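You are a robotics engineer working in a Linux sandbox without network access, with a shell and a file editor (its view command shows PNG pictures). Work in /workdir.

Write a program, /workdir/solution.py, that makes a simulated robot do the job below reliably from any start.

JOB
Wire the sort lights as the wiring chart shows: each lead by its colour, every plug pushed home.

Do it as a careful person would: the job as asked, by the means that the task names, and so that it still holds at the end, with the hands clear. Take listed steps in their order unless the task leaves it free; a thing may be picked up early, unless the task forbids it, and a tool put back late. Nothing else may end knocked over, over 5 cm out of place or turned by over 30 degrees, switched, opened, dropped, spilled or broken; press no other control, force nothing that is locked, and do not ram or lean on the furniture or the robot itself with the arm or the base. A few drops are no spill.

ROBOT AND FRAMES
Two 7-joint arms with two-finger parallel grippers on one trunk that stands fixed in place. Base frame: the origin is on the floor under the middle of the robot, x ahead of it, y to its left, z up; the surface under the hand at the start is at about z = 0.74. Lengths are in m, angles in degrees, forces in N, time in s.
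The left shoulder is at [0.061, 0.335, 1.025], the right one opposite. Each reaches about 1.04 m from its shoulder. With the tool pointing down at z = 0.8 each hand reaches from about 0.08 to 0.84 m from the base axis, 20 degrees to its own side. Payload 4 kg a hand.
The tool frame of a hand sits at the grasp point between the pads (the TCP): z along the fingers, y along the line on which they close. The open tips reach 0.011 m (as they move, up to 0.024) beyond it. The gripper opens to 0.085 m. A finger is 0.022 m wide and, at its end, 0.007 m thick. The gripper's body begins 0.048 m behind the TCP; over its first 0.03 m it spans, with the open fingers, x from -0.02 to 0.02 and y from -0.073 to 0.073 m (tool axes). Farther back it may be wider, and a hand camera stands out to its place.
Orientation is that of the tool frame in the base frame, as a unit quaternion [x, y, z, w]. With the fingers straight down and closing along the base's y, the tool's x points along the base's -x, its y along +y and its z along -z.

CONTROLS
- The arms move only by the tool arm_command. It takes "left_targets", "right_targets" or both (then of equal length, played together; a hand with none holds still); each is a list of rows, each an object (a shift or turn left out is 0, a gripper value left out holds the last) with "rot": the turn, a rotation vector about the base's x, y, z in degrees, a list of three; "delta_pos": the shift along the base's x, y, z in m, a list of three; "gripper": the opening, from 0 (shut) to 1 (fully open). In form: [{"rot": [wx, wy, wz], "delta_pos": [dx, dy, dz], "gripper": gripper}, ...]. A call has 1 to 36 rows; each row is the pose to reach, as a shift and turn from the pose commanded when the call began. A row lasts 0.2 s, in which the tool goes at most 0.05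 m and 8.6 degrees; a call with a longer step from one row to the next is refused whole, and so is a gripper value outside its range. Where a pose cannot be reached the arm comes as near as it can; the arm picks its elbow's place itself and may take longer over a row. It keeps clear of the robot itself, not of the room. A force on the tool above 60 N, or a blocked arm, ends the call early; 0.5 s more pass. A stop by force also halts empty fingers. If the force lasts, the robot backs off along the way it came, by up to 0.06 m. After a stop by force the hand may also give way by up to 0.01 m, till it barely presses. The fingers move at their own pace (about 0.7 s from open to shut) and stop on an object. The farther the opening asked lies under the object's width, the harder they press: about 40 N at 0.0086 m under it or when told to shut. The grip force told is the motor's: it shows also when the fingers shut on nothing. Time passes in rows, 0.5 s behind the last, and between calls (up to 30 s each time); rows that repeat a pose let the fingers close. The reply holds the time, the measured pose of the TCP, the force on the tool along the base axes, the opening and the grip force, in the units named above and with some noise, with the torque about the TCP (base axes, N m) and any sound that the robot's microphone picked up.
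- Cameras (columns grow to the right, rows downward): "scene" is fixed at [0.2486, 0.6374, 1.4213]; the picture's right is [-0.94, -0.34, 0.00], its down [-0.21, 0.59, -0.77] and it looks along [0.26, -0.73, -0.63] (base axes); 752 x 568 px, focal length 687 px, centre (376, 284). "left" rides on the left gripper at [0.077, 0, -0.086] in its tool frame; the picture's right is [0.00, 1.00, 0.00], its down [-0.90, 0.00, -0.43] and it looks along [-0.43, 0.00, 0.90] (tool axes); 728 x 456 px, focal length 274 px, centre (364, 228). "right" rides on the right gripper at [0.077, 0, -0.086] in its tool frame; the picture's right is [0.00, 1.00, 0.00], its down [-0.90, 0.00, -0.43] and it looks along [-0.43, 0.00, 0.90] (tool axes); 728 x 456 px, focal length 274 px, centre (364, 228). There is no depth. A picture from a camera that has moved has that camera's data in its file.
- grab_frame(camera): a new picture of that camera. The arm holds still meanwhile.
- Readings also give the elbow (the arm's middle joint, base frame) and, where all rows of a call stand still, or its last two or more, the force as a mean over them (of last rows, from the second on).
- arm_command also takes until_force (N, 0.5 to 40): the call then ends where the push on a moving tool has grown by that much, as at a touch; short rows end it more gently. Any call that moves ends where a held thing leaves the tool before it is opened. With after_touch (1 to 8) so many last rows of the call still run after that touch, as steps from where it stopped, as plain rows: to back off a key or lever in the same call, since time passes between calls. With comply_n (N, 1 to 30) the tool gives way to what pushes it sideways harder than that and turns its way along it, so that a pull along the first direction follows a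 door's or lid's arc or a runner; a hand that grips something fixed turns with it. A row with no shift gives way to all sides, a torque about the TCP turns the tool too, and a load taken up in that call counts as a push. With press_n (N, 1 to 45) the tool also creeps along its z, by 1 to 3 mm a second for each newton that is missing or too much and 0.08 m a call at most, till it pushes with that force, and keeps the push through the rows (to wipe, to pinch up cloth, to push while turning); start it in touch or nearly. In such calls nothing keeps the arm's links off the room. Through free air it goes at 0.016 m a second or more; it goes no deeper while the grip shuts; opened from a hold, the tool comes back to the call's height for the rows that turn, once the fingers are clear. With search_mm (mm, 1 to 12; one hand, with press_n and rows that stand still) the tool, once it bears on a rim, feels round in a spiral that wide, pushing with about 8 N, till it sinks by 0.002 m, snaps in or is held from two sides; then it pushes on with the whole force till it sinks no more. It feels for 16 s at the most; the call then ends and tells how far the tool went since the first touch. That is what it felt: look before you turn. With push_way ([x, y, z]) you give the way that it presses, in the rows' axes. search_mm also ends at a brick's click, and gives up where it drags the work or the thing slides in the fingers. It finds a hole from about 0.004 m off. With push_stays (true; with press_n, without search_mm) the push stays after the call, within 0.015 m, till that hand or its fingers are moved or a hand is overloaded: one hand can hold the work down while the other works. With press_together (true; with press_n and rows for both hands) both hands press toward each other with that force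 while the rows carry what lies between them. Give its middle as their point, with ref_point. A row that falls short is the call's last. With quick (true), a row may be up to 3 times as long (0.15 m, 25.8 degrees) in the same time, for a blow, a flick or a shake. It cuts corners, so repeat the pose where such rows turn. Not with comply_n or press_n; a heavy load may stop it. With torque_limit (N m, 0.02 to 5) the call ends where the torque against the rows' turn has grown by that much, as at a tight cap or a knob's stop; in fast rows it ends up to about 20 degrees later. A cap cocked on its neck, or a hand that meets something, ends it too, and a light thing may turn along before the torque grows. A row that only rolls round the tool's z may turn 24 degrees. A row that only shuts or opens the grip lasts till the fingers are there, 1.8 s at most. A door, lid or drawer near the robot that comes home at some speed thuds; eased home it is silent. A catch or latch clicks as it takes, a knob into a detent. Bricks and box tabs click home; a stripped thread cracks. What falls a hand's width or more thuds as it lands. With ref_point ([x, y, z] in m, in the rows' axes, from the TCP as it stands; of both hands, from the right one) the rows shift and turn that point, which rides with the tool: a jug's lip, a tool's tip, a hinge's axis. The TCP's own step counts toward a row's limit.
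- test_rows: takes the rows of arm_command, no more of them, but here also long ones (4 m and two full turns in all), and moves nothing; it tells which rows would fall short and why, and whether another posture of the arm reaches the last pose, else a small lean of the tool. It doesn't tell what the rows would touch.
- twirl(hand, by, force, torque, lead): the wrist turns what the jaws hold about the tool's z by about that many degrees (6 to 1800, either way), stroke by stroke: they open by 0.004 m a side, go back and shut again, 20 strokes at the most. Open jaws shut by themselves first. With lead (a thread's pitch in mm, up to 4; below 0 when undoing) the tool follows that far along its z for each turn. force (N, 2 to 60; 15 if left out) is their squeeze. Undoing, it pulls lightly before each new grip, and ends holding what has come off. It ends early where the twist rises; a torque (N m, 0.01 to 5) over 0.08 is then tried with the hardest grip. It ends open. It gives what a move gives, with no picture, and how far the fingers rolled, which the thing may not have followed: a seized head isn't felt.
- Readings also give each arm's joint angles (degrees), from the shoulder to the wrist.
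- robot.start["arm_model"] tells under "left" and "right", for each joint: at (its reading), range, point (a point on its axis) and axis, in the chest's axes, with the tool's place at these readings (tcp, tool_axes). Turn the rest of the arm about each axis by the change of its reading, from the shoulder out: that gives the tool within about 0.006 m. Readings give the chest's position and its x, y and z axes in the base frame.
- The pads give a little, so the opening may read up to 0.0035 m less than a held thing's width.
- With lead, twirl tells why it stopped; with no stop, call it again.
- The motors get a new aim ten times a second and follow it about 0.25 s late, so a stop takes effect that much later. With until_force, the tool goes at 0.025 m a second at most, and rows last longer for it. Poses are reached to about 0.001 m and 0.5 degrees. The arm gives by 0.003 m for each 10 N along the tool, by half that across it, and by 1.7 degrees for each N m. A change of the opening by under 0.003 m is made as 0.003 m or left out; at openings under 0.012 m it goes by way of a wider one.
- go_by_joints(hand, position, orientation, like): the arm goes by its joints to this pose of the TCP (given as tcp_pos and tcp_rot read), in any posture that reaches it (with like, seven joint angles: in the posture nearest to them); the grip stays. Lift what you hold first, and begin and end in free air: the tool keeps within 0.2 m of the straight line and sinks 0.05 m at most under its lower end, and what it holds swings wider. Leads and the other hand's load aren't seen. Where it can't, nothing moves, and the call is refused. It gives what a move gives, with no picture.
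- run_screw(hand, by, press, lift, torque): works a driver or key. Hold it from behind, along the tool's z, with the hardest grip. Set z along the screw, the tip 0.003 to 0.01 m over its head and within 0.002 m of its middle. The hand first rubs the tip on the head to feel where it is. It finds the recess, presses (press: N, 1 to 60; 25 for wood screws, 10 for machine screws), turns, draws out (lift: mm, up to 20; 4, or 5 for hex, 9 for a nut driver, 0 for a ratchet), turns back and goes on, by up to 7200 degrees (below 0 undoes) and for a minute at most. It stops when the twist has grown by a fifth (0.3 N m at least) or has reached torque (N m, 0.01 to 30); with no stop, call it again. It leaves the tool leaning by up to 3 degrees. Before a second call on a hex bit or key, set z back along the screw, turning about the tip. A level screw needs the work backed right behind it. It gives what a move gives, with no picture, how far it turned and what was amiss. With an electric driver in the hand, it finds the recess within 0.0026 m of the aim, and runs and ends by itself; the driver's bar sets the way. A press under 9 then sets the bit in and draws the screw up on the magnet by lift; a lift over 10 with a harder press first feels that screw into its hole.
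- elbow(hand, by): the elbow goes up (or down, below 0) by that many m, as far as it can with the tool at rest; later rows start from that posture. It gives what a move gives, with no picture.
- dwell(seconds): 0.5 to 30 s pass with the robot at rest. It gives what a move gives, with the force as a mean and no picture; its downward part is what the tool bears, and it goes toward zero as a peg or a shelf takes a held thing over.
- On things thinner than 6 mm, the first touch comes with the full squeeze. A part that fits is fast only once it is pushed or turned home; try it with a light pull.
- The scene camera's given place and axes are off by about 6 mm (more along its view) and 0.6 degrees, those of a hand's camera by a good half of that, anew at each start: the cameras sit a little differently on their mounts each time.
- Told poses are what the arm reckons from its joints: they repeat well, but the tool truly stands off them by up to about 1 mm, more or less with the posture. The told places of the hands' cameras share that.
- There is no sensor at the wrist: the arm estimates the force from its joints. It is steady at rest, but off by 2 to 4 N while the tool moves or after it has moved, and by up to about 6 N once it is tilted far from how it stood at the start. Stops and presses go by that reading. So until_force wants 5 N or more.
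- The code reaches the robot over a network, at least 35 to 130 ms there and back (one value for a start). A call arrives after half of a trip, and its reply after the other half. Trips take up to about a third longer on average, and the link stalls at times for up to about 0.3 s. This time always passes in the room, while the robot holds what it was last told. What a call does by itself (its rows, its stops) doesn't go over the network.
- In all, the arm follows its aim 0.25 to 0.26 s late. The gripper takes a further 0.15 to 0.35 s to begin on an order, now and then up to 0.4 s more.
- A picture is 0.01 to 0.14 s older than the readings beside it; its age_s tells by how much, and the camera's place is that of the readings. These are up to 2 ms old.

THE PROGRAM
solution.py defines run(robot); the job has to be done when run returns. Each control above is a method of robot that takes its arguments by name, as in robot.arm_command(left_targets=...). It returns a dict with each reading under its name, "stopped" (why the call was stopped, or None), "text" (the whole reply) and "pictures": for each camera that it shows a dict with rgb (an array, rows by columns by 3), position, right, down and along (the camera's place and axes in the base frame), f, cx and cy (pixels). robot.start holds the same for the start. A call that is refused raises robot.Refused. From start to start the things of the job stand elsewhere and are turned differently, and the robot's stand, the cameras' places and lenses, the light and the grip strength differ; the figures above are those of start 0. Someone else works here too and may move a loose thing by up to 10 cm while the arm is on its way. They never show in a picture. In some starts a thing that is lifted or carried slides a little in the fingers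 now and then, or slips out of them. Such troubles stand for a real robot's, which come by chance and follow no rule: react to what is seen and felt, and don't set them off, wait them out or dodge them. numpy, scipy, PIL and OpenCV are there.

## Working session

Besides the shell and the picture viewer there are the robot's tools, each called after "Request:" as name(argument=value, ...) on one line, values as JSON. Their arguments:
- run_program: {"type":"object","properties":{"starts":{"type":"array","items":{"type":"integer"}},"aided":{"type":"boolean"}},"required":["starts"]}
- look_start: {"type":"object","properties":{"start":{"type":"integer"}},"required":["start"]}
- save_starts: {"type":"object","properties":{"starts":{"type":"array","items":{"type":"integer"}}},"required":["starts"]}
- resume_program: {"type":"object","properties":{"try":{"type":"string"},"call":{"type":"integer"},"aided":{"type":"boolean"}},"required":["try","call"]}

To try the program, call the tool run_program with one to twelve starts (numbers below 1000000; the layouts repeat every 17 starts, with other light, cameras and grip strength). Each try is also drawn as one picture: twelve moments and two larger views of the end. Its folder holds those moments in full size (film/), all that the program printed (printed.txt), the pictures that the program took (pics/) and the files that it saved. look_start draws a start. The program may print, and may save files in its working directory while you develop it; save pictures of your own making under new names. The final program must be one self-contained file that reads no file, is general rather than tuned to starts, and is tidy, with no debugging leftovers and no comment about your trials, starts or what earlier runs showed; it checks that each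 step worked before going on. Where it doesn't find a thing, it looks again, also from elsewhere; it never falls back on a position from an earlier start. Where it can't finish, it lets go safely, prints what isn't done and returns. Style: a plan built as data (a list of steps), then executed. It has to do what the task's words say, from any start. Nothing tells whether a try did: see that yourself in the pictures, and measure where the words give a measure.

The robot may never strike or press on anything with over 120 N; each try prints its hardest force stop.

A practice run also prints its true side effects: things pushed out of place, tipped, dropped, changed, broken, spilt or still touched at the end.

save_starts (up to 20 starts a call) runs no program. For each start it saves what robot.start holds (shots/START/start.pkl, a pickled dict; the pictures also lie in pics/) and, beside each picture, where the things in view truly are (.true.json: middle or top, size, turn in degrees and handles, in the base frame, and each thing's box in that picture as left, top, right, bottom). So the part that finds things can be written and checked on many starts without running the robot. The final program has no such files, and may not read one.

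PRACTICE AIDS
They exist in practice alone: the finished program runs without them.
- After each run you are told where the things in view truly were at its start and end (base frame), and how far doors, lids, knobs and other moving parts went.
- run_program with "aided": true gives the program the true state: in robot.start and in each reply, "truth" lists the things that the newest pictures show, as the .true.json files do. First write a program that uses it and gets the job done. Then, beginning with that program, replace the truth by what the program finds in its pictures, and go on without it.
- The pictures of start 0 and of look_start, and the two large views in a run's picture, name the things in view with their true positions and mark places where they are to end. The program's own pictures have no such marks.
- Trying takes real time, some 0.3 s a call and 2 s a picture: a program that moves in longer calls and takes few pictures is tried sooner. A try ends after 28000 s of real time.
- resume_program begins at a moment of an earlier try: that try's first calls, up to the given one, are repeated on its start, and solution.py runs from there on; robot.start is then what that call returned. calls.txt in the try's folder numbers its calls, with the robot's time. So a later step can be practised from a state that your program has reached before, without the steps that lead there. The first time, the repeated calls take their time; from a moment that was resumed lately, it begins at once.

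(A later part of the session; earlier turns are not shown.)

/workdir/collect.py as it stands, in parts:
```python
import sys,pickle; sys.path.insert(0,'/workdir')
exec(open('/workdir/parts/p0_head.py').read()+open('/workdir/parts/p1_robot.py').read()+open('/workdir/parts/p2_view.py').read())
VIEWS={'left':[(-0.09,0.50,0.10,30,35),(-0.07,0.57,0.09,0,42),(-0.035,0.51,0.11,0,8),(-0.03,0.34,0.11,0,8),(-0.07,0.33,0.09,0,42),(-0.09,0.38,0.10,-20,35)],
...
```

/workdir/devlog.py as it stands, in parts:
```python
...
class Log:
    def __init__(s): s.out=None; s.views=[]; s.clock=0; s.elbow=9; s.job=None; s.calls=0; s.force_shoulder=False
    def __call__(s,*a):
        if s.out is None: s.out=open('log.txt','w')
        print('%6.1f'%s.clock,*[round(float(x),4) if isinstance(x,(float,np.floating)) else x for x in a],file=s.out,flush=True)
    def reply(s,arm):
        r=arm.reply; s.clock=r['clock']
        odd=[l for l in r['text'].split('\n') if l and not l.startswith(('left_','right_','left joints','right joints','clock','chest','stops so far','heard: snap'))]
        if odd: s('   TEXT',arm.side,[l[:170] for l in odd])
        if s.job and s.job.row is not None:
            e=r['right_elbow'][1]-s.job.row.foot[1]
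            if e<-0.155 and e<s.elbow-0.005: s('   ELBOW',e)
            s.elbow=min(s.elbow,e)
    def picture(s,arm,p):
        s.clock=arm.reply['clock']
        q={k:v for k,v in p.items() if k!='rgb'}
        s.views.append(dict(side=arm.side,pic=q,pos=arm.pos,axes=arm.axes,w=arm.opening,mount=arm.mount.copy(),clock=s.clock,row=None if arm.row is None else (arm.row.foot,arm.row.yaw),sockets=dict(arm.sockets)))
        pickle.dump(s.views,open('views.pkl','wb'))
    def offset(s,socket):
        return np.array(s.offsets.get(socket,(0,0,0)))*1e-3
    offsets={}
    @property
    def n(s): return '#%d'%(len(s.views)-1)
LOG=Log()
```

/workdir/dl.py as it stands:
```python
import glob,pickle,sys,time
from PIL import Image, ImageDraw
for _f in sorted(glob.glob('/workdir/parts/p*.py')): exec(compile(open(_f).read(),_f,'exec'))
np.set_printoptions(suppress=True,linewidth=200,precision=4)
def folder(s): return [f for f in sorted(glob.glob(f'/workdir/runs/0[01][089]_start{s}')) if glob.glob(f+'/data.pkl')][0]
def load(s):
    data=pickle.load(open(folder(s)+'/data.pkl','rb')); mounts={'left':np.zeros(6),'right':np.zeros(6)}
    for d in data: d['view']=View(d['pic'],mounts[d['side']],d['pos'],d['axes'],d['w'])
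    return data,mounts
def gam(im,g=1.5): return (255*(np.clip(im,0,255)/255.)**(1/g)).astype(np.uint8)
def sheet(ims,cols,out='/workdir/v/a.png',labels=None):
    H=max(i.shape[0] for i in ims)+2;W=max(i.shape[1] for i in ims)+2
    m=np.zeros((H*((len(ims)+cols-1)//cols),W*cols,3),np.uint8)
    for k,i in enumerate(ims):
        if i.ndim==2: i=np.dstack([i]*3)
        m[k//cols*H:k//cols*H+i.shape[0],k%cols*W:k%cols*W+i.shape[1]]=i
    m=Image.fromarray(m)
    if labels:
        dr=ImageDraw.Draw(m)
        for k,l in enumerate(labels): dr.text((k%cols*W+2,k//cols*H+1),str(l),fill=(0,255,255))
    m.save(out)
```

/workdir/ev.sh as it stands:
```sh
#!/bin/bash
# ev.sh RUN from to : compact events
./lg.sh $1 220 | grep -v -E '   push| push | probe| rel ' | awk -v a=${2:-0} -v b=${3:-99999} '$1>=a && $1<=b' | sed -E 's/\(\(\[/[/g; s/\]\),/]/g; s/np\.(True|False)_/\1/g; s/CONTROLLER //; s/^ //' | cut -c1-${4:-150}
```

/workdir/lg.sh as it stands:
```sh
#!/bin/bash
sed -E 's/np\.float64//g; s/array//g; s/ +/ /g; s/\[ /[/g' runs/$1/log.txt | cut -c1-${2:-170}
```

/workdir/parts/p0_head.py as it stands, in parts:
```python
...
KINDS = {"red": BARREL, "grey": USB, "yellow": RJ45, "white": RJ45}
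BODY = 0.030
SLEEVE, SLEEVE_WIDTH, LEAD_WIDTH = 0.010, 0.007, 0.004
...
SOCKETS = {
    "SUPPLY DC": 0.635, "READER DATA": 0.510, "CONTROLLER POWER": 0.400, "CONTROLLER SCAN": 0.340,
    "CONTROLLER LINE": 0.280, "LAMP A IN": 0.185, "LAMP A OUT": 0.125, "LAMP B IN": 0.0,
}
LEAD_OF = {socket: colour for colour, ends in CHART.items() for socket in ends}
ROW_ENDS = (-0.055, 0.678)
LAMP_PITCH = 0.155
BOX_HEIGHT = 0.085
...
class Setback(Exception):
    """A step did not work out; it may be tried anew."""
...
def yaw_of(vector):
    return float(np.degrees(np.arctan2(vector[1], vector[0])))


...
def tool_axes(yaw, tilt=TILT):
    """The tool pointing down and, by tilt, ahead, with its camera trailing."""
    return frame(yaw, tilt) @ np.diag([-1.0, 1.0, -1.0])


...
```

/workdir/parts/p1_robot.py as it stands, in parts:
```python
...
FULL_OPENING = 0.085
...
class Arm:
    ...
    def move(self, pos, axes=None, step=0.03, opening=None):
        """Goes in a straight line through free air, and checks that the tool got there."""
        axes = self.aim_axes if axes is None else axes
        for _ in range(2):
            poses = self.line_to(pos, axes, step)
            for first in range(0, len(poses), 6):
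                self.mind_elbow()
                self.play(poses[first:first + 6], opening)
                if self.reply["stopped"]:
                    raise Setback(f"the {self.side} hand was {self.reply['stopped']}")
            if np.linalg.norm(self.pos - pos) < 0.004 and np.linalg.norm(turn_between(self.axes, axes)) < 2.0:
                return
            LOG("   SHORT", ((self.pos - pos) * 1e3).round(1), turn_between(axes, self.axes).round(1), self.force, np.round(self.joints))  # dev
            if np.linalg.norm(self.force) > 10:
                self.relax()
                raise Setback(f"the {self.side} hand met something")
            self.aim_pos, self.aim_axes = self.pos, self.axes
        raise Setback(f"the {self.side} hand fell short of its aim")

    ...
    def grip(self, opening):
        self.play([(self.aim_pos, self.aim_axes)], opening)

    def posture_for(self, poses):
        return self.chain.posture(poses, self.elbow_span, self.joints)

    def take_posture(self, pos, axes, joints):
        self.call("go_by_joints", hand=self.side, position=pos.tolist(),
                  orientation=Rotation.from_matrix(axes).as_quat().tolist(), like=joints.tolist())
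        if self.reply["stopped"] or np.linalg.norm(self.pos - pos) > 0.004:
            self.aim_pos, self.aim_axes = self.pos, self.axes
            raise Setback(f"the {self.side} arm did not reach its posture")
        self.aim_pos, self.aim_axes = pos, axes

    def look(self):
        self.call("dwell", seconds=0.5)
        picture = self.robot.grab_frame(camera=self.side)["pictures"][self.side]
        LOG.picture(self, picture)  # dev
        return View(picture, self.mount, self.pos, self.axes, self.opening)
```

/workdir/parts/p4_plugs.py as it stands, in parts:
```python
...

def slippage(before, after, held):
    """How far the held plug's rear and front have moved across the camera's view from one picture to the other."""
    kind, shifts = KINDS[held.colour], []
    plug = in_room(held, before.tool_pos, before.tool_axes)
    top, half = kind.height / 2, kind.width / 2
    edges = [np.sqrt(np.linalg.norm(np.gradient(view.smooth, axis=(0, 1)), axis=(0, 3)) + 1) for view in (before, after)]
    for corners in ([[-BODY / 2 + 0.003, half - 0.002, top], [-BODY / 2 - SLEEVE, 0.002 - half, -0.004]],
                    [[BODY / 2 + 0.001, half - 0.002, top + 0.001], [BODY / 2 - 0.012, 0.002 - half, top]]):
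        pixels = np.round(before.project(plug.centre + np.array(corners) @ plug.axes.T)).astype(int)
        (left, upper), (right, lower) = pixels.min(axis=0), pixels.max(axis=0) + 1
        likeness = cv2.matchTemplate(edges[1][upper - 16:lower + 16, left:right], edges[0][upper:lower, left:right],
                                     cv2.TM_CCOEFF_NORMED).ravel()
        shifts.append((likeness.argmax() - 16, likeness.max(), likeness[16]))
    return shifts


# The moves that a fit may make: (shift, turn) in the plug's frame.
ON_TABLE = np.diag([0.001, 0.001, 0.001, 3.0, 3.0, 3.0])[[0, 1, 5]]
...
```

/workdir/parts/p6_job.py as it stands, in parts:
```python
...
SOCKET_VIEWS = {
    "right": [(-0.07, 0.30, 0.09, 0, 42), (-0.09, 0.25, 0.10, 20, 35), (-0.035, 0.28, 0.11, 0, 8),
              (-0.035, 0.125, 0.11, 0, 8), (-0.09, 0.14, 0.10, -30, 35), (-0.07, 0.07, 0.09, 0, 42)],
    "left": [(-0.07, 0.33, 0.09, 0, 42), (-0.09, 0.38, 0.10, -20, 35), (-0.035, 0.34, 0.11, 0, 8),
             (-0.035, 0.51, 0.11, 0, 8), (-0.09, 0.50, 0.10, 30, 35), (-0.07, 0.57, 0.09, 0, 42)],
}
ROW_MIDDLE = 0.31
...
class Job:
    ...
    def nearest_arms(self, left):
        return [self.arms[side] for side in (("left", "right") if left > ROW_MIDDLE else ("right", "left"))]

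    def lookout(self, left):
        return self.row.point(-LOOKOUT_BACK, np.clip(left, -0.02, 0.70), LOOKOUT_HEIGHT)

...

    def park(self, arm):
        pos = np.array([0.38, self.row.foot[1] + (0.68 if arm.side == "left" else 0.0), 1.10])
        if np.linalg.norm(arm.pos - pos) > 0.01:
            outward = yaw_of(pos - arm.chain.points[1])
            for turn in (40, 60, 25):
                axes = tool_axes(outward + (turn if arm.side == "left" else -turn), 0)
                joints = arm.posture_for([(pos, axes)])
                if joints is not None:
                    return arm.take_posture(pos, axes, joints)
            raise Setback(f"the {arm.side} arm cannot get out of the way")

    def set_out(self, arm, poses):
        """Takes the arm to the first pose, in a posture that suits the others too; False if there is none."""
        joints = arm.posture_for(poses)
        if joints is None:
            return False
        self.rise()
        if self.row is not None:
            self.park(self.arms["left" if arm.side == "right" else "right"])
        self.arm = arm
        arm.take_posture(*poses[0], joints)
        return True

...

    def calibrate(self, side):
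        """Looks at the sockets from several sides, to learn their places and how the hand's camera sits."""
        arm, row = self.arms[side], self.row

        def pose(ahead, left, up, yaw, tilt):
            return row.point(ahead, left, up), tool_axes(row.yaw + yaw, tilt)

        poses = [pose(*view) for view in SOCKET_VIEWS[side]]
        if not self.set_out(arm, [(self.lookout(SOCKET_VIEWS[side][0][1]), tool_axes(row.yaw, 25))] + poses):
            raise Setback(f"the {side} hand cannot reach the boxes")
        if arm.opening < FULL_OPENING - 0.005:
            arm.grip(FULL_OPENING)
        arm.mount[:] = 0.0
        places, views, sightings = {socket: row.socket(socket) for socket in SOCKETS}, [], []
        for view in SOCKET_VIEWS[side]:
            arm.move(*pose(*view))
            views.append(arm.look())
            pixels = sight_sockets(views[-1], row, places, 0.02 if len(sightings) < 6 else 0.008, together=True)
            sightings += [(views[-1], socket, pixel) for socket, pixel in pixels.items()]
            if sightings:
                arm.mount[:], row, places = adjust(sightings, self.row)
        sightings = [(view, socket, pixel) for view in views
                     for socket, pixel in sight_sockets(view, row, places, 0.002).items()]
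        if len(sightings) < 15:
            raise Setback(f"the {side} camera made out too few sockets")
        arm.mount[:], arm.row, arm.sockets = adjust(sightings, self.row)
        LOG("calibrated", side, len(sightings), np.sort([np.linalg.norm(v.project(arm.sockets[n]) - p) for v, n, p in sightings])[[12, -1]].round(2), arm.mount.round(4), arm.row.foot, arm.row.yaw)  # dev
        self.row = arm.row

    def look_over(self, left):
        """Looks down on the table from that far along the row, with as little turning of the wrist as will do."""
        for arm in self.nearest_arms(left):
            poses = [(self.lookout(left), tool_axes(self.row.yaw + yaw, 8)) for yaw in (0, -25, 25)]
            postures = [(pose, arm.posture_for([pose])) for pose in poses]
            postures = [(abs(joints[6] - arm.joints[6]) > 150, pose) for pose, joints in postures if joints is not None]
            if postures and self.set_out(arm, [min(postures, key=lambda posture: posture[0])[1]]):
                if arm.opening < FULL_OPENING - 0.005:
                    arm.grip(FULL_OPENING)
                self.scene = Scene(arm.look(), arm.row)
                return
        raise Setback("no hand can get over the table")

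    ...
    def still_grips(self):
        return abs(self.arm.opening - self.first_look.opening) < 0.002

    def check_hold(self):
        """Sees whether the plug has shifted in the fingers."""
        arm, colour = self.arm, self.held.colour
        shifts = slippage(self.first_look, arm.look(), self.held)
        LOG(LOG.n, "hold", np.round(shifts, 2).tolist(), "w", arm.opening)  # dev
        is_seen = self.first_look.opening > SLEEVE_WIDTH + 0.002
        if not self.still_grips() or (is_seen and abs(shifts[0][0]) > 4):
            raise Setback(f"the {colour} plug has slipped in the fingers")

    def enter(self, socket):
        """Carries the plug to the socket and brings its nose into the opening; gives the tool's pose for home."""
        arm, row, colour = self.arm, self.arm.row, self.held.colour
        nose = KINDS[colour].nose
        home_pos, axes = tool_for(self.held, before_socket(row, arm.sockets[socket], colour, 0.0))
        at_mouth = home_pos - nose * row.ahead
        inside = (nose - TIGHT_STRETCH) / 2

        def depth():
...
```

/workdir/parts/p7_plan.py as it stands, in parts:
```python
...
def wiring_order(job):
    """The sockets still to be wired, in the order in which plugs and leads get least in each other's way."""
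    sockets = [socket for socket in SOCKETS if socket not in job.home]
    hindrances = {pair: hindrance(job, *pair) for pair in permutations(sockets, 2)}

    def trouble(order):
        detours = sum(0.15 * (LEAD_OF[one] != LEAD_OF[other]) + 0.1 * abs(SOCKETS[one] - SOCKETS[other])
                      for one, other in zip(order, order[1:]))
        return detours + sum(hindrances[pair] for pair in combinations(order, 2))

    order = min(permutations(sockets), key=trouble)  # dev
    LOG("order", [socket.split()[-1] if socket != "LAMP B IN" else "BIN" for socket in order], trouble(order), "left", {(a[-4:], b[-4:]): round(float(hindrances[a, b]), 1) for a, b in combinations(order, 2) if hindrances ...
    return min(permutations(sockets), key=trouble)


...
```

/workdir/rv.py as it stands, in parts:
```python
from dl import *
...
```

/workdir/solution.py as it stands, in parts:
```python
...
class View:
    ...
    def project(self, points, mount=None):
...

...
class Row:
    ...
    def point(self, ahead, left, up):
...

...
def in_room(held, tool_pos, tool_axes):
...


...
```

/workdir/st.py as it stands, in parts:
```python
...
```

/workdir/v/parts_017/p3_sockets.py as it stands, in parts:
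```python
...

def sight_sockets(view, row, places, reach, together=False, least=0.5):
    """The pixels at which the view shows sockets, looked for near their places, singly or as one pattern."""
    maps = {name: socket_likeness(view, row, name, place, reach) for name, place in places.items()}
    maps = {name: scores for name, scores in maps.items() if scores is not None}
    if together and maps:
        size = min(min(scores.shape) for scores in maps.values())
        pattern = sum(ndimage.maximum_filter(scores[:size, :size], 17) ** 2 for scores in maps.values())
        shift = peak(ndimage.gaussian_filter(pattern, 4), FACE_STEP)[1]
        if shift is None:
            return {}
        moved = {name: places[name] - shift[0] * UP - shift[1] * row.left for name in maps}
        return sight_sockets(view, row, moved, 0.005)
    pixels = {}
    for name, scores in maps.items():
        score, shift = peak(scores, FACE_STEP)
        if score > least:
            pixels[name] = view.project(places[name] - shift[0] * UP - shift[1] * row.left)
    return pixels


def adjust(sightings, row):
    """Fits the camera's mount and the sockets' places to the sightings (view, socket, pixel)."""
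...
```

View /workdir/runs/018_start82/film.png

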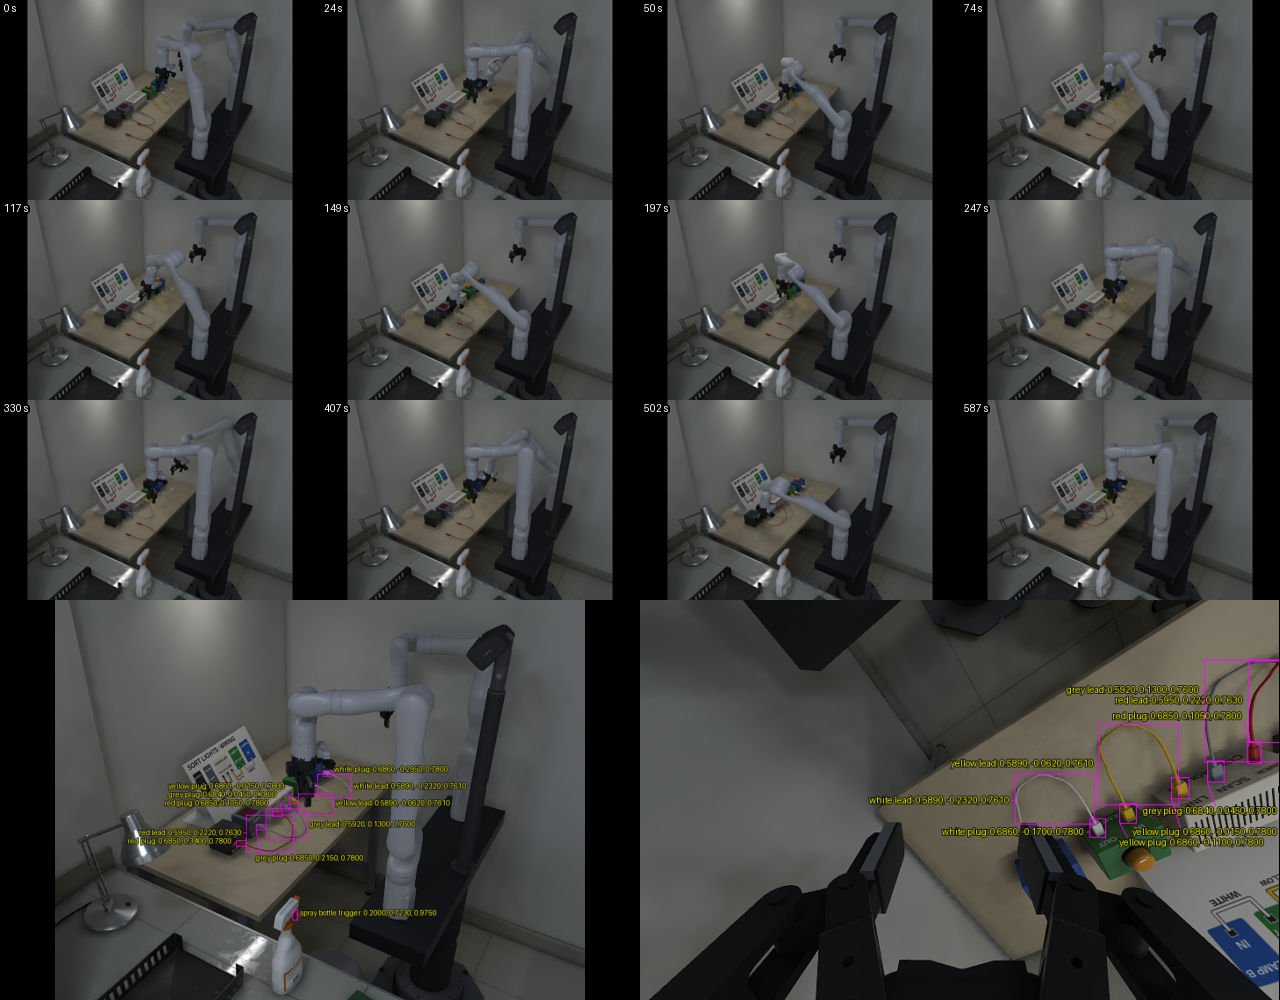

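```bash
cd /workdir && cp -r parts v/parts_018 && python - <<'EOF'
def sub(f,a,b,n=1):
    s=open('parts/'+f).read(); assert s.count(a)==1,(f,a,s.count(a)); open('parts/'+f,'w').write(s.replace(a,b))
def between(f,a,b,new):
    s=open('parts/'+f).read(); i=s.index(a); j=s.index(b,i); open('parts/'+f,'w').write(s[:i]+new+s[j:])
sub('p1_robot.py','''range(0, len(poses), 6):''','''range(0, len(poses), 4):''')
sub('p1_robot.py','''poses[first:first + 6]''','''poses[first:first + 4]''')
sub('p0_head.py','ROW_ENDS = (-0.055, 0.678)\n','')
between('p6_job.py','    def park(self','    def set_out','''    def park(self, arm):
        pos = np.array([0.38, self.row.foot[1] + (0.68 if arm.side == "left" else 0.0), 1.10])
        outward = yaw_of(pos - arm.chain.points[1])
        for turn in (40, 60, 25, -40):
            if np.linalg.norm(arm.pos - pos) < 0.01:
                return
            axes = tool_axes(outward + (turn if arm.side == "left" else -turn), 0)
            joints = arm.posture_for([(pos, axes)])
            if joints is not None:
                with suppress(Setback):
                    return arm.take_posture(pos, axes, joints)
                LOG("   park refused", turn)  # dev
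        raise Setback(f"the {arm.side} arm cannot get out of the way")

''')
between('p6_job.py','    def calibrate(self','    def look_over','''    def calibrate(self, side):
        """Looks at the sockets from several sides, to learn their places and how the hand's camera sits."""
        arm, row = self.arms[side], self.row
        poses = [(row.point(ahead, left, up), tool_axes(row.yaw + yaw, tilt))
                 for ahead, left, up, yaw, tilt in SOCKET_VIEWS[side]]
        if not self.set_out(arm, [(self.lookout(ROW_MIDDLE), tool_axes(row.yaw, 25))] + poses):
            raise Setback(f"the {side} hand cannot reach the boxes")
        arm.open_wide()
        arm.mount[:] = 0.0
        places, views, sightings = {socket: row.socket(socket) for socket in SOCKETS}, [], []
        for aside in (0.0, 0.025, -0.025):
            for pos, axes in poses:
                arm.move(pos + aside * row.left, axes)
                views.append(arm.look())
                pixels = sight_sockets(views[-1], row, places, 0.02 if len(sightings) < 6 else 0.008, together=True)
                sightings += [(views[-1], socket, pixel) for socket, pixel in pixels.items()]
                if sightings:
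                    arm.mount[:], row, places = adjust(sightings, self.row)
            sightings = [(view, socket, pixel) for view in views
                         for socket, pixel in sight_sockets(view, row, places, 0.002).items()]
            seen = {socket for _, socket, _ in sightings}
            LOG("sighted", side, len(sightings), Counter(socket[-4:] for _, socket, _ in sightings))  # dev
            if len(sightings) >= 15 and all(socket in seen for socket in SOCKETS
                                            if self.nearest_arms(SOCKETS[socket])[0] is arm):
                arm.mount[:], arm.row, arm.sockets = adjust(sightings, self.row)
                LOG("calibrated", side, len(sightings), np.sort([np.linalg.norm(v.project(arm.sockets[n]) - p) for v, n, p in sightings])[[12, -1]].round(2), arm.mount.round(4), arm.row.foot, arm.row.yaw)  # dev
                self.row = arm.row
                return
        raise Setback(f"the {side} camera made out too few sockets")

''')
sub('p6_job.py','''                if arm.opening < FULL_OPENING - 0.005:
                    arm.grip(FULL_OPENING)
''','''                arm.open_wide()
''')
sub('p1_robot.py','''    def posture_for(self''','''    def open_wide(self):
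        if self.opening < FULL_OPENING - 0.005:
            self.grip(FULL_OPENING)

    def posture_for(self''')
between('p4_plugs.py','def slippage','# The moves that a fit','''def slippage(before, after, held):
    """By how many pixels the held plug's rear has moved in the hand's camera from one view to the other."""
    kind, reach = KINDS[held.colour], 16
    plug, half = in_room(held, before.tool_pos, before.tool_axes), kind.width / 2 - 0.002
    corners = np.array([[0.003 - BODY / 2, half, kind.height / 2], [-SLEEVE - BODY / 2, -half, -0.004]])
    pixels = np.round(before.project(plug.centre + corners @ plug.axes.T)).astype(int)
    (left, upper), (right, lower) = pixels.min(axis=0), pixels.max(axis=0) + 1
    edges = [np.sqrt(np.linalg.norm(np.gradient(view.smooth, axis=(0, 1)), axis=(0, 3)) + 1)
             for view in (before, after)]
    likeness = cv2.matchTemplate(edges[1][upper - reach:lower + reach, left:right],
                                 edges[0][upper:lower, left:right], cv2.TM_CCOEFF_NORMED)
    LOG("   slip", likeness.argmax() - reach, likeness.max(), likeness[reach, 0])  # dev
    return abs(likeness.argmax() - reach)


''')
between('p6_job.py','    def check_hold','    def enter','''    def check_hold(self):
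        """Sees whether the plug has shifted in the fingers; on the sleeve, they hide too much of it for that."""
        is_in_sight = self.first_look.opening > SLEEVE_WIDTH + 0.002
        if not self.still_grips() or (is_in_sight and slippage(self.first_look, self.arm.look(), self.held) > 4):
            raise Setback(f"the {self.held.colour} plug has slipped in the fingers")
        LOG(LOG.n, "hold", "w", self.arm.opening)  # dev

''')
sub('p3_sockets.py','together=False, least=0.5):','together=False):')
sub('p3_sockets.py','if score > least:','if score > 0.5:')
sub('p7_plan.py','''    order = min(permutations(sockets), key=trouble)  # dev
''','''    order = (max if LOG.worst else min)(permutations(sockets), key=trouble)  # dev
''')
sub('p7_plan.py','''    return min(permutations(sockets), key=trouble)
''','''    return order  # dev
    return min(permutations(sockets), key=trouble)
''')
s=open('devlog.py').read(); open('devlog.py','w').write(s.replace("    offsets={}","    offsets={}\n    worst=False"))
EOF
./build.sh final; awk 'length>120{print FILENAME": "FNR": "length}' solution.py; python -m pyflakes solution.py 2>&1 | head; python - <<'EOF'
import re,collections
s=open('/workdir/solution.py').read()
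names=re.findall(r'^\s*def (\w+)',s,re.M)+re.findall(r'^([A-Z_]+)\b',s,re.M)
print([n for n in names if len(re.findall(r'\b'+n+r'\b',s))<2])
EOF
./build.sh
```

```text
1280 solution.py
solution.py: 525: 121
python3.13: No module named pyflakes
[]
1313 solution.py
```

Request:
run_program(starts=[86,89,92,94,96,97,100])

```text
start 86: the program ran to its end; ended at 791 s after 584 calls; force stops 0; side effects: none; picture: runs/019_start86/film.png
truly, at the start (base frame, m): red lead middle [0.439, 0.164, 0.744]; red plug middle [0.485, 0.282, 0.746], turned -56.0 degrees; red plug middle [0.566, 0.159, 0.747], turned -59.0 degrees; grey lead middle [0.501, 0.059, 0.743]; grey plug middle [0.612, 0.092, 0.745], turned -104.0 degrees; grey plug middle [0.586, -0.016, 0.745], turned -100.0 degrees; yellow lead middle [0.483, -0.072, 0.743]; yellow plug middle [0.592, -0.087, 0.747], turned -122.0 degrees; yellow plug middle [0.544, -0.163, 0.747], turned -122.0 degrees; white lead middle [0.349, -0.267, 0.735]; white plug middle [0.456, -0.234, 0.747], turned -99.0 degrees; white plug middle [0.44, -0.333, 0.747], turned -99.0 degrees
truly, at the end (base frame, m): red lead middle [0.545, 0.163, 0.762]; red plug middle [0.634, 0.289, 0.78], turned -88.0 degrees; red plug middle [0.635, 0.055, 0.78], turned -90.0 degrees; grey lead middle [0.542, 0.08, 0.759]; grey plug middle [0.634, 0.165, 0.78], turned -90.0 degrees; grey plug middle [0.634, -0.005, 0.779], turned -90.0 degrees; yellow lead middle [0.539, -0.113, 0.761]; yellow plug middle [0.636, -0.065, 0.78], turned -90.0 degrees; yellow plug middle [0.636, -0.16, 0.78], turned -90.0 degrees; white lead middle [0.539, -0.282, 0.761]; white plug middle [0.636, -0.22, 0.78], turned -90.0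 degrees; white plug middle [0.636, -0.345, 0.78], turned -90.0 degrees
plug_in READER DATA: the grey plug has to be laid in a better place first.
All eight plugs are home.

start 89: the program ran to its end; ended at 1937 s after 1089 calls; force stops 0; side effects: none; picture: runs/019_start89/film.png
truly, at the start (base frame, m): red lead middle [0.437, 0.268, 0.743]; red plug middle [0.554, 0.318, 0.746], turned -103.0 degrees; red plug middle [0.52, 0.172, 0.746], turned -103.0 degrees; grey lead middle [0.482, -0.032, 0.743]; grey plug middle [0.535, 0.073, 0.745], turned -55.0 degrees; grey plug middle [0.593, -0.021, 0.746], turned -52.0 degrees; yellow lead middle [0.51, -0.077, 0.745]; yellow plug middle [0.622, -0.101, 0.747], turned -119.0 degrees; yellow plug middle [0.566, -0.166, 0.747], turned -123.0 degrees; white lead middle [0.435, -0.264, 0.743]; white plug middle [0.549, -0.269, 0.747], turned -119.0 degrees; white plug middle [0.5, -0.356, 0.747], turned -119.0 degrees
truly, at the end (base frame, m): red lead middle [0.582, 0.178, 0.83]; red plug middle [0.635, 0.29, 0.78], turned -89.0 degrees; red plug middle [0.635, 0.055, 0.78], turned -90.0 degrees; grey lead middle [0.552, 0.055, 0.761]; grey plug middle [0.634, 0.165, 0.78], turned -90.0 degrees; grey plug middle [0.634, -0.006, 0.78], turned -89.0 degrees; yellow lead middle [0.546, -0.085, 0.765]; yellow plug middle [0.636, -0.065, 0.78], turned -90.0 degrees; yellow plug middle [0.636, -0.16, 0.78], turned -90.0 degrees; white lead middle [0.539, -0.282, 0.761]; white plug middle [0.636, -0.22, 0.78], turned -90.0 degrees; white plug middle [0.636, -0.345, 0.78], turned -90.0 degrees
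find_plugs grey: no loose grey plug is to be seen.
find_plugs grey: no loose grey plug is to be seen.
find_plugs grey: no loose grey plug is to be seen.
find_plugs grey: no loose grey plug is to be seen.
find_plugs grey: no loose grey plug is to be seen.
find_plugs grey: no loose grey plug is to be seen.
plug_in READER DATA: no loose grey plug is to be seen.
plug_in READER DATA: no loose grey plug is to be seen.
plug_in READER DATA: no loose grey plug is to be seen.
plug_in READER DATA: no loose grey plug is to be seen.
plug_in READER DATA: no loose grey plug is to be seen.
plug_in READER DATA: no loose grey plug is to be seen.
find_plugs grey: no loose grey plug is to be seen.
find_plugs grey: no loose grey plug is to be seen.
find_plugs grey: no loose grey plug is to be seen.
find_plugs grey: no loose grey plug is to be seen.
find_plugs grey: no loose grey plug is to be seen.
find_plugs grey: no loose grey plug is to be seen.
plug_in READER DATA: no loose grey plug is to be seen.
plug_in READER DATA: no loose grey plug is to be seen.
plug_in READER DATA: no loose grey plug is to be seen.
plug_in READER DATA: no loose grey plug is to be seen.
plug_in READER DATA: no loose grey plug is to be seen.
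plug_in READER DATA: no loose grey plug is to be seen.
Not done: the grey plug is not home in READER DATA.

start 92: the program ran to its end; ended at 631 s after 460 calls; force stops 0; side effects: none; picture: runs/019_start92/film.png
truly, at the start (base frame, m): red lead middle [0.412, 0.171, 0.743]; red plug middle [0.453, 0.292, 0.746], turned -55.0 degrees; red plug middle [0.539, 0.169, 0.746], turned -55.0 degrees; grey lead middle [0.476, -0.047, 0.743]; grey plug middle [0.545, 0.044, 0.745], turned -66.0 degrees; grey plug middle [0.59, -0.057, 0.745], turned -66.0 degrees; yellow lead middle [0.464, -0.116, 0.745]; yellow plug middle [0.574, -0.116, 0.747], turned -115.0 degrees; yellow plug middle [0.538, -0.198, 0.747], turned -114.0 degrees; white lead middle [0.423, -0.286, 0.743]; white plug middle [0.535, -0.269, 0.747], turned -107.0 degrees; white plug middle [0.505, -0.364, 0.747], turned -107.0 degrees
truly, at the end (base frame, m): red lead middle [0.547, 0.172, 0.76]; red plug middle [0.635, 0.29, 0.78], turned -90.0 degrees; red plug middle [0.635, 0.055, 0.78], turned -90.0 degrees; grey lead middle [0.542, 0.08, 0.761]; grey plug middle [0.635, 0.165, 0.78], turned -90.0 degrees; grey plug middle [0.634, -0.005, 0.78], turned -90.0 degrees; yellow lead middle [0.539, -0.113, 0.761]; yellow plug middle [0.636, -0.065, 0.78], turned -90.0 degrees; yellow plug middle [0.636, -0.16, 0.78], turned -90.0 degrees; white lead middle [0.539, -0.282, 0.761]; white plug middle [0.636, -0.22, 0.78], turned -90.0 degrees; white plug middle [0.636, -0.345, 0.78], turned -90.0 degrees
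All eight plugs are home.

start 94: the program ran to its end; ended at 630 s after 469 calls; force stops 0; side effects: none; picture: runs/019_start94/film.png
truly, at the start (base frame, m): red lead middle [0.384, 0.241, 0.742]; red plug middle [0.472, 0.333, 0.746], turned -79.0 degrees; red plug middle [0.499, 0.187, 0.746], turned -79.0 degrees; grey lead middle [0.452, 0.096, 0.743]; grey plug middle [0.554, 0.149, 0.745], turned -92.0 degrees; grey plug middle [0.551, 0.039, 0.745], turned -92.0 degrees; yellow lead middle [0.508, -0.046, 0.743]; yellow plug middle [0.617, -0.061, 0.747], turned -122.0 degrees; yellow plug middle [0.569, -0.138, 0.747], turned -122.0 degrees; white lead middle [0.48, -0.411, 0.743]; white plug middle [0.536, -0.313, 0.747], turned -56.0 degrees; white plug middle [0.592, -0.396, 0.747], turned -56.0 degrees
truly, at the end (base frame, m): red lead middle [0.545, 0.172, 0.763]; red plug middle [0.635, 0.29, 0.78], turned -90.0 degrees; red plug middle [0.635, 0.055, 0.78], turned -91.0 degrees; grey lead middle [0.542, 0.08, 0.759]; grey plug middle [0.634, 0.165, 0.779], turned -90.0 degrees; grey plug middle [0.634, -0.005, 0.78], turned -90.0 degrees; yellow lead middle [0.539, -0.113, 0.761]; yellow plug middle [0.636, -0.065, 0.78], turned -90.0 degrees; yellow plug middle [0.636, -0.16, 0.78], turned -90.0 degrees; white lead middle [0.539, -0.283, 0.761]; white plug middle [0.636, -0.22, 0.78], turned -90.0 degrees; white plug middle [0.636, -0.345, 0.78], turned -90.0 degrees; spray bottle trigger middle [0.15, 0.673, 0.975], turned to -0.0 degrees (shut 0.0, open 20.0)
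truly, parts that move: spray bottle trigger turns from 0 (shut) to 20 (open) degrees: -0 at the start, -0 to -0 on the way, -0 at the end
All eight plugs are home.

start 96: the program ran to its end; ended at 742 s after 516 calls; force stops 0; side effects: none; picture: runs/019_start96/film.png
truly, at the start (base frame, m): red lead middle [0.455, 0.189, 0.743]; red plug middle [0.505, 0.306, 0.746], turned -59.0 degrees; red plug middle [0.582, 0.177, 0.746], turned -59.0 degrees; grey lead middle [0.49, -0.043, 0.743]; grey plug middle [0.581, 0.026, 0.745], turned -82.0 degrees; grey plug middle [0.597, -0.083, 0.745], turned -82.0 degrees; yellow lead middle [0.408, -0.126, 0.743]; yellow plug middle [0.496, -0.058, 0.747], turned -76.0 degrees; yellow plug middle [0.517, -0.145, 0.747], turned -76.0 degrees; white lead middle [0.45, -0.369, 0.743]; white plug middle [0.51, -0.273, 0.747], turned -58.0 degrees; white plug middle [0.563, -0.358, 0.747], turned -58.0 degrees
truly, at the end (base frame, m): red lead middle [0.547, 0.172, 0.76]; red plug middle [0.635, 0.29, 0.78], turned -90.0 degrees; red plug middle [0.635, 0.055, 0.78], turned -90.0 degrees; grey lead middle [0.542, 0.081, 0.761]; grey plug middle [0.635, 0.165, 0.78], turned -90.0 degrees; grey plug middle [0.634, -0.005, 0.78], turned -90.0 degrees; yellow lead middle [0.539, -0.113, 0.761]; yellow plug middle [0.636, -0.065, 0.78], turned -90.0 degrees; yellow plug middle [0.636, -0.16, 0.78], turned -90.0 degrees; white lead middle [0.539, -0.283, 0.761]; white plug middle [0.636, -0.22, 0.78], turned -90.0 degrees; white plug middle [0.636, -0.345, 0.78], turned -90.0 degrees
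plug_in CONTROLLER SCAN: the grey plug has to be laid in a better place first.
All eight plugs are home.

start 97: the program ran to its end; ended at 709 s after 504 calls; force stops 0; side effects: none; picture: runs/019_start97/film.png
truly, at the start (base frame, m): red lead middle [0.407, 0.226, 0.743]; red plug middle [0.523, 0.28, 0.746], turned -101.0 degrees; red plug middle [0.495, 0.133, 0.746], turned -101.0 degrees; grey lead middle [0.453, 0.076, 0.743]; grey plug middle [0.567, 0.061, 0.745], turned -126.0 degrees; grey plug middle [0.501, -0.028, 0.746], turned -126.0 degrees; yellow lead middle [0.482, -0.048, 0.743]; yellow plug middle [0.591, -0.061, 0.747], turned -121.0 degrees; yellow plug middle [0.544, -0.138, 0.747], turned -121.0 degrees; white lead middle [0.451, -0.288, 0.743]; white plug middle [0.55, -0.234, 0.747], turned -88.0 degrees; white plug middle [0.554, -0.334, 0.747], turned -87.0 degrees
truly, at the end (base frame, m): red lead middle [0.547, 0.172, 0.759]; red plug middle [0.635, 0.29, 0.779], turned -89.0 degrees; red plug middle [0.635, 0.055, 0.78], turned -90.0 degrees; grey lead middle [0.598, 0.065, 0.831]; grey plug middle [0.634, 0.165, 0.78], turned -90.0 degrees; grey plug middle [0.634, -0.005, 0.78], turned -90.0 degrees; yellow lead middle [0.539, -0.113, 0.761]; yellow plug middle [0.636, -0.065, 0.78], turned -90.0 degrees; yellow plug middle [0.636, -0.16, 0.78], turned -90.0 degrees; white lead middle [0.539, -0.282, 0.761]; white plug middle [0.636, -0.22, 0.78], turned -90.0 degrees; white plug middle [0.636, -0.345, 0.78], turned -90.0 degrees
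plug_in CONTROLLER SCAN: the grey plug has to be laid in a better place first.
All eight plugs are home.

start 100: the program ran to its end; ended at 702 s after 501 calls; force stops 0; side effects: none; picture: runs/019_start100/film.png
truly, at the start (base frame, m): red lead middle [0.551, 0.1, 0.743]; red plug middle [0.657, 0.173, 0.746], turned -91.0 degrees; red plug middle [0.652, 0.024, 0.746], turned -92.0 degrees; grey lead middle [0.557, 0.04, 0.744]; grey plug middle [0.668, 0.063, 0.745], turned -107.0 degrees; grey plug middle [0.636, -0.042, 0.745], turned -108.0 degrees; yellow lead middle [0.537, -0.204, 0.743]; yellow plug middle [0.635, -0.155, 0.747], turned -88.0 degrees; yellow plug middle [0.639, -0.245, 0.747], turned -88.0 degrees; white lead middle [0.553, -0.378, 0.743]; white plug middle [0.626, -0.292, 0.747], turned -67.0 degrees; white plug middle [0.666, -0.384, 0.747], turned -67.0 degrees
truly, at the end (base frame, m): red lead middle [0.597, 0.122, 0.76]; red plug middle [0.685, 0.24, 0.78], turned -89.0 degrees; red plug middle [0.685, 0.005, 0.78], turned -90.0 degrees; grey lead middle [0.592, 0.03, 0.761]; grey plug middle [0.684, 0.115, 0.78], turned -90.0 degrees; grey plug middle [0.684, -0.055, 0.78], turned -90.0 degrees; yellow lead middle [0.588, -0.162, 0.761]; yellow plug middle [0.686, -0.115, 0.78], turned -90.0 degrees; yellow plug middle [0.686, -0.21, 0.78], turned -90.0 degrees; white lead middle [0.589, -0.332, 0.761]; white plug middle [0.686, -0.27, 0.78], turned -90.0 degrees; white plug middle [0.686, -0.395, 0.78], turned -90.0 degrees
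plug_in LAMP B IN: the fingers missed the white plug.
All eight plugs are home.
```

```bash
cd /workdir && ./ev.sh 019_start89 0 9999 170 | grep -v -E 'look for grey \[\]|STEP|SETBACK no loose|closed|hold w|tuck' | head -90 | tail -75; python st.py 019
```

```text
165.3 pushed True [6.1 -0.5 0.1] F [-17.3 1.1 5.6]
172.0 #21 seat SCAN [0.5 0.2 0. ] 0.8271 0.7704 0.9996
180.4 #22 look for yellow [[0.621, -0.101] -29, 0.82, 0.009), [0.564, -0.167] -32, 0.81, 0.03)]
188.7 #23 hover [0.6198 -0.1007 0.747 ] -31.5 match 0.8849 room 0.03 (0.017, (0.031), 0, 15, -32) [12. 53. -22. 66. 20. 66. 114.]
201.1 #24 gripped yellow w 0.0168 40.2 F [-0.4 -0.4 -0.4] dz -0.0002 fit-plug [-0.3 -1.3 0. ] in hand [-3.8 -1.3 21.6] 0.9561
208.2 slip 1 0.6357 0.6082
214.6 entered 0.0 0.0 [6.4 0.3 0.2] F [-3.5 -0.5 1.1]
220.1 pushed True [0.2 0.2 0. ] F [-15.3 -1.9 4. ]
226.8 #26 seat LINE [0.7 -0.3 0. ] 0.8843 0.8736 1.0
233.5 #27 look for yellow [[0.563, -0.167] -25, 0.8, 0.03)]
241.2 #28 hover [0.5625 -0.1662 0.747 ] -25.5 match 0.9495 room 0.03 (0.017, (0.031), 0, 15, -26) [0. 46. -40. 100. 58. 48. 84.]
251.1 #29 gripped yellow w 0.0168 40.6 F [1. 0.4 -0.8] dz -0.0 fit-plug [-0.3 -1.5 0. ] in hand [-3.5 -1.5 21.7] 0.9618
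258.3 slip 0 0.7798 0.7798
263.9 entered 0.0 0.0 [6.3 0.2 0.1] F [-4.5 -0.6 -0.3]
268.5 pushed True [0.5 0.3 0.1] F [-13.8 -1.3 2.9]
275.1 #31 seat LAMP A IN [0.5 -0.2 0. ] 0.9061 0.8988 1.0
282.2 #32 look for white [[0.499, -0.358] -29, 0.83, 0.03), [0.548, -0.269] -28, 0.69, 0.03)]
297.3 #33 hover [0.5462 -0.2686 0.747 ] -28.5 match 0.8873 room 0.03 (0.017, (0.031), 0, 15, -29) [-14. 42. -42. 109. 61. 43. 86.]
306.6 #34 gripped white w 0.0172 41.1 F [0.8 0.3 -1.1] dz -0.0005 fit-plug [-0. -1.7 0. ] in hand [-3.2 -1.7 21.2] 0.7853
313.7 slip 1 0.4032 0.3803
320.0 entered 0.0 0.0 [6.8 0.5 0.1] F [-3.7 -0.7 0.4]
324.7 pushed True [0.6 0.1 0.2] F [-15.1 -1.3 3.7]
331.4 #36 seat LAMP A OUT [-0.2 0.2 0. ] 0.782 0.8936 0.9999
338.9 #37 look for white [[0.503, -0.357] -48, 0.85, 0.03)]
350.3 #38 hover [0.5021 -0.3554 0.747 ] -47.4 match 0.9255 room 0.03 (0.017, (0.031), 0, 15, -47) [-24. 39. -42. 116. 63. 44. 71.]
360.4 #39 gripped white w 0.0168 40.2 F [1.2 0.4 -1.1] dz 0.0008 fit-plug [0.3 -1.5 0. ] in hand [-3.8 -1.5 22.6] 0.7496
370.2 slip 1 0.4183 0.4145
374.3 entered 0.0 0.0 [5.5 0. -0. ] F [-5.1 -0.1 1.5]
378.9 pushed True [1.1 0.2 -0.3] F [-11.7 0. 1.5]
386.0 #41 seat LAMP B IN [0. 0. 0.] 0.7407 0.547 0.9956
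396.6 #42 look for red [[0.521, 0.171] -14, 0.95, 0.03), [0.555, 0.317] -13, 0.93, 0.03)]
402.8 #43 hover [0.521 0.1709 0.7465] -12.9 match 0.9881 room 0.03 (0.013, (0.027), 0, 15, -13) [-15. 46. -55. 112. 70. 42. 113.]
410.6 #44 gripped red w 0.0128 40.8 F [0.2 0.3 -1. ] dz 0.0002 fit-plug [-0.7 0. 0. ] in hand [-2.2 -0. 22.2] 0.9781
419.2 slip 0 0.6289 0.6289
424.8 entered 0.0 0.0 [3.9 0.2 0.1] F [-7.6 2.4 2.3]
429.5 pushed True [-0.5 0.2 -0.1] F [-19. 5. 5.3]
436.5 #46 seat POWER [0.7 -0.2 0. ] 0.9665 0.98 0.9998
444.6 #47 look for red [[0.558, 0.307] 46, 0.88, 0.03)]
452.7 #48 hover [0.5591 0.3065 0.7465] 45.9 match 0.9304 room 0.03 (0.013, (0.027), 0, 15, 46) [-16. 44. -42. 104. 59. 49. 75.]
463.2 #49 gripped red w 0.0128 40.4 F [0.3 -0.1 0.6] dz 0.0003 fit-plug [-0.8 -0.8 0. ] in hand [-2.6 -0.8 22.4] 0.924
470.9 slip 0 0.7167 0.7167
475.0 entered 0.0 0.0 [3.6 -0.7 0.1] F [-11.5 -1.6 3.8]
479.6 pushed True [-0.6 -0.6 -0.4] F [-21.4 1.5 4.5]
486.4 #51 seat SUPPLY DC [0.7 -0.2 0. ] 0.9489 0.8747 0.9999
495.4 #52 look for grey [[0.534, 0.073] 29, 0.77, 0.03)]
508.9 #53 hover [0.5352 0.0737 0.7455] 29.1 match 0.846 room 0.03 (0.017, (0.031), 0, 15, 29) [25. 43. -20. 94. 40. 46. 83.]
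518.5 #54 gripped grey w 0.0168 40.6 F [0.1 -0.1 -0.5] dz 0.0007 fit-plug [0.7 -0.5 0. ] in hand [-2.4 -0.5 23.7] 0.7884
527.2 slip 0 0.5918 0.5918
530.3 entered 0.0 0.0 [3.5 -0.2 0.2] F [-6.8 0.3 0.6]
534.9 pushed True [1. -0.5 0.1] F [-14.5 -0.8 4. ]
541.5 #56 seat READER DATA [0.5 -0.2 0. ] 0.8176 0.6926 0.9998
550.1 #57 seat SUPPLY DC [0.8 -0.3 0. ] 0.9615 0.8656 0.9998
558.4 #58 seat READER DATA [-3.5 0. 0. ] 0.4897 0.5245 0.9997
566.9 #59 seat POWER [0.8 0.3 0. ] 0.9104 0.9233 0.7243
575.3 #60 seat SCAN [0.3 -0.5 0. ] 0.8106 0.7791 0.9998
586.6 #61 seat LINE [0.7 -0.3 0. ] 0.884 0.8664 1.0
594.9 #62 seat LAMP A IN [0.3 -0.3 0. ] 0.9037 0.8911 1.0
602.4 #63 seat LAMP A OUT [0.2 -0.2 0. ] 0.7738 0.884 1.0
623.9 #64 seat LAMP B IN [-0.3 -0.7 0. ] 0.7199 0.5611 0.9999
913.8 order ['DATA'] 0 left {}
1207.4 #137 seat SUPPLY DC [0.7 -0.2 0. ] 0.9624 0.8745 0.9998
1217.0 #138 seat POWER [0.8 0.5 0. ] 0.9093 0.9209 0.7394
1225.4 #139 seat SCAN [0.3 -0.3 0. ] 0.8136 0.781 0.9995
1237.3 #140 seat LINE [0.5 -0.3 0. ] 0.8879 0.8699 1.0
1245.6 #141 seat LAMP A IN [0.7 -0.2 0. ] 0.9081 0.8923 1.0
1247.8 #142 seat LAMP A OUT [0. -0.3 0. ] 0.8147 0.9088 1.0
1269.1 #143 seat LAMP B IN [-0.2 -1. 0. ] 0.7337 0.5625 0.9998
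1565.6 order ['DATA'] 0 left {}
1854.3 #216 seat SUPPLY DC [0.8 -0.2 0. ] 0.9604 0.8641 0.9998
1864.8 #217 seat POWER [0.8 0.2 0. ] 0.9091 0.921 0.7242
1875.2 #218 seat SCAN [0.3 -0.7 0. ] 0.8059 0.7728 0.9999
1887.2 #219 seat LINE [0.3 -0.2 0. ] 0.8892 0.8729 1.0
1895.6 #220 seat LAMP A IN [0.3 -0.2 0. ] 0.9012 0.8959 1.0
1897.8 #221 seat LAMP A OUT [0. -0.2 0. ] 0.7789 0.882 1.0
1919.4 #222 seat LAMP B IN [-0.2 -0.8 0. ] 0.722 0.545 0.9994
019_start100 grip 34 w13@-1.6>2.5 g16@-2.3>1.7 g18@-4.3>0.1 r13@-3.2>0.8 r28@-1.6>4.4 y15@-1.9>2.3 y6@-6.9>2.0 w23@-1.7>2.3
019_start86 grip 36 r17@-4.3>-0.1 r20@-4.0>-0.3 g17@-2.5>1.8 g20@-2.8>0.3 y12@-2.3>0.1 y15@-4.8>-0.8 w14@-3.5>0.8 w9@-2.8>-0.3 r21@-3.9>0.4
019_start89 grip 41 g21@2.1>6.1 y16@-4.4>0.2 y12@-2.6>0.5 w13@-2.5>0.6 w13@-2.9>1.1 r19@-4.6>-0.5 r21@-4.5>-0.6 g15@-3.0>1.0
019_start92 grip 42 y15@-3.1>0.9 w16@-3.4>1.1 w12@-3.4>1.1 g18@-3.4>0.8 y18@-4.2>0.0 r11@-4.4>-0.3 r8@-4.9>-0.9 g13@-3.0>1.3
019_start94 grip 30 y20@-4.5>-0.2 y15@-4.0>0.1 w14@-2.4>1.6 w12@-2.9>0.4 g18@-3.6>0.8 r10@-2.4>0.3 r12@-3.1>0.0 g24@-2.9>1.2
019_start96 grip 45 y15@-3.6>0.5 y14@-2.9>1.0 r11@-2.2>0.6 r22@-3.9>0.3 g14@-3.3>0.9 g23@-3.4>0.3 w18@-2.6>1.6 w12@-3.8>0.2
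019_start97 grip 34 g20@-2.7>1.3 g12@-1.8>0.8 r22@-3.2>0.7 r6@-4.9>-0.0 y14@-4.0>0.3 y19@-3.3>-0.0 w24@-2.3>1.6 w19@-2.3>1.8
```

```bash
cd /workdir && ./ev.sh 019_start89 130 166 170; ./ev.sh 019_start100 0 9999 170 | grep -B7 -A12 'SETBACK'; python rv.py 019_start89 mid 56 58 59 52
```

```text
139.0 #18 hover [0.5942 -0.0212 0.7455] 37.5 match 0.8644 room 0.03 (0.017, (0.031), 0, 15, 37) [42. 54. 2. 65. 16. 58. 94.]
146.6 closed 0.0168
147.7 #19 gripped grey w 0.0168 40.3 F [0.4 -1.6 -0.9] dz -0.0004 fit-plug [5.5 -0.7 0. ] in hand [-8.3 -0.7 24.2] 0.6975
155.1 slip 0 0.6981 0.6981
155.1 #20 hold w 0.0168
158.2 entered 0.0 0.0 [6.5 -0.2 0.3] F [-1.4 0.3 -0.7]
165.3 pushed True [6.1 -0.5 0.1] F [-17.3 1.1 5.6]
87.9 STEP find_plugs white
92.1 #16 look for white [[0.668, -0.384] 22, 0.74, 0.03), [0.629, -0.291] 25, 0.71, 0.03)]
92.1 order ['BIN', 'DATA', 'SCAN', 'DC', 'POWER', 'LINE', 'IN', 'OUT'] 2.9528 left {('DATA', 'Y DC'): 1.4}
92.1 STEP plug_in LAMP B IN
123.2 #17 look for white [[0.668, -0.384] 23, 0.76, 0.03), [0.631, -0.29 ] 25, 0.72, 0.03)]
154.3 #18 hover [0.6666 -0.3826 0.747 ] 21.6 match 0.7218 room 0.0055 (0.007, 0.018, 1, 0, 22) [5. 46. 25. 87. -40. 44. -118.]
159.9 closed 0.0168
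159.9 SETBACK the fingers missed the white plug
166.8 STEP plug_in LAMP B IN
171.6 #19 look for white [[0.669, -0.382] 23, 0.75, 0.03), [0.627, -0.29 ] 23, 0.72, 0.03)]
200.6 #20 hover [0.6665 -0.3826 0.747 ] 21.0 match 0.7078 room 0.03 (0.017, (0.031), 0, 15, 21) [6. 47. 26. 87. -41. 44. -118.]
207.2 closed 0.0173
208.3 #21 gripped white w 0.0173 33.8 F [-1.2 0.2 0.6] dz -0.0 fit-plug [0.5 0.2 0. ] in hand [-3.6 0.2 21.8] 0.7594
214.3 slip 0 0.6119 0.6119
214.3 #22 hold w 0.0173
217.3 entered 0.0 0.0 [5.6 -0. -0.3] F [-3.9 -0.4 1.5]
222.7 pushed True [2.5 -0.2 -0.3] F [-12.9 2.1 5. ]
228.9 #23 seat LAMP B IN [1. 0.8 0. ] 0.7103 0.533 0.9993
228.9 STEP plug_in READER DATA
250.6 #24 look for grey [[0.638, -0.042] -19, 0.75, 0.03), [0.672, 0.064] -15, 0.75, 0.024)]
```

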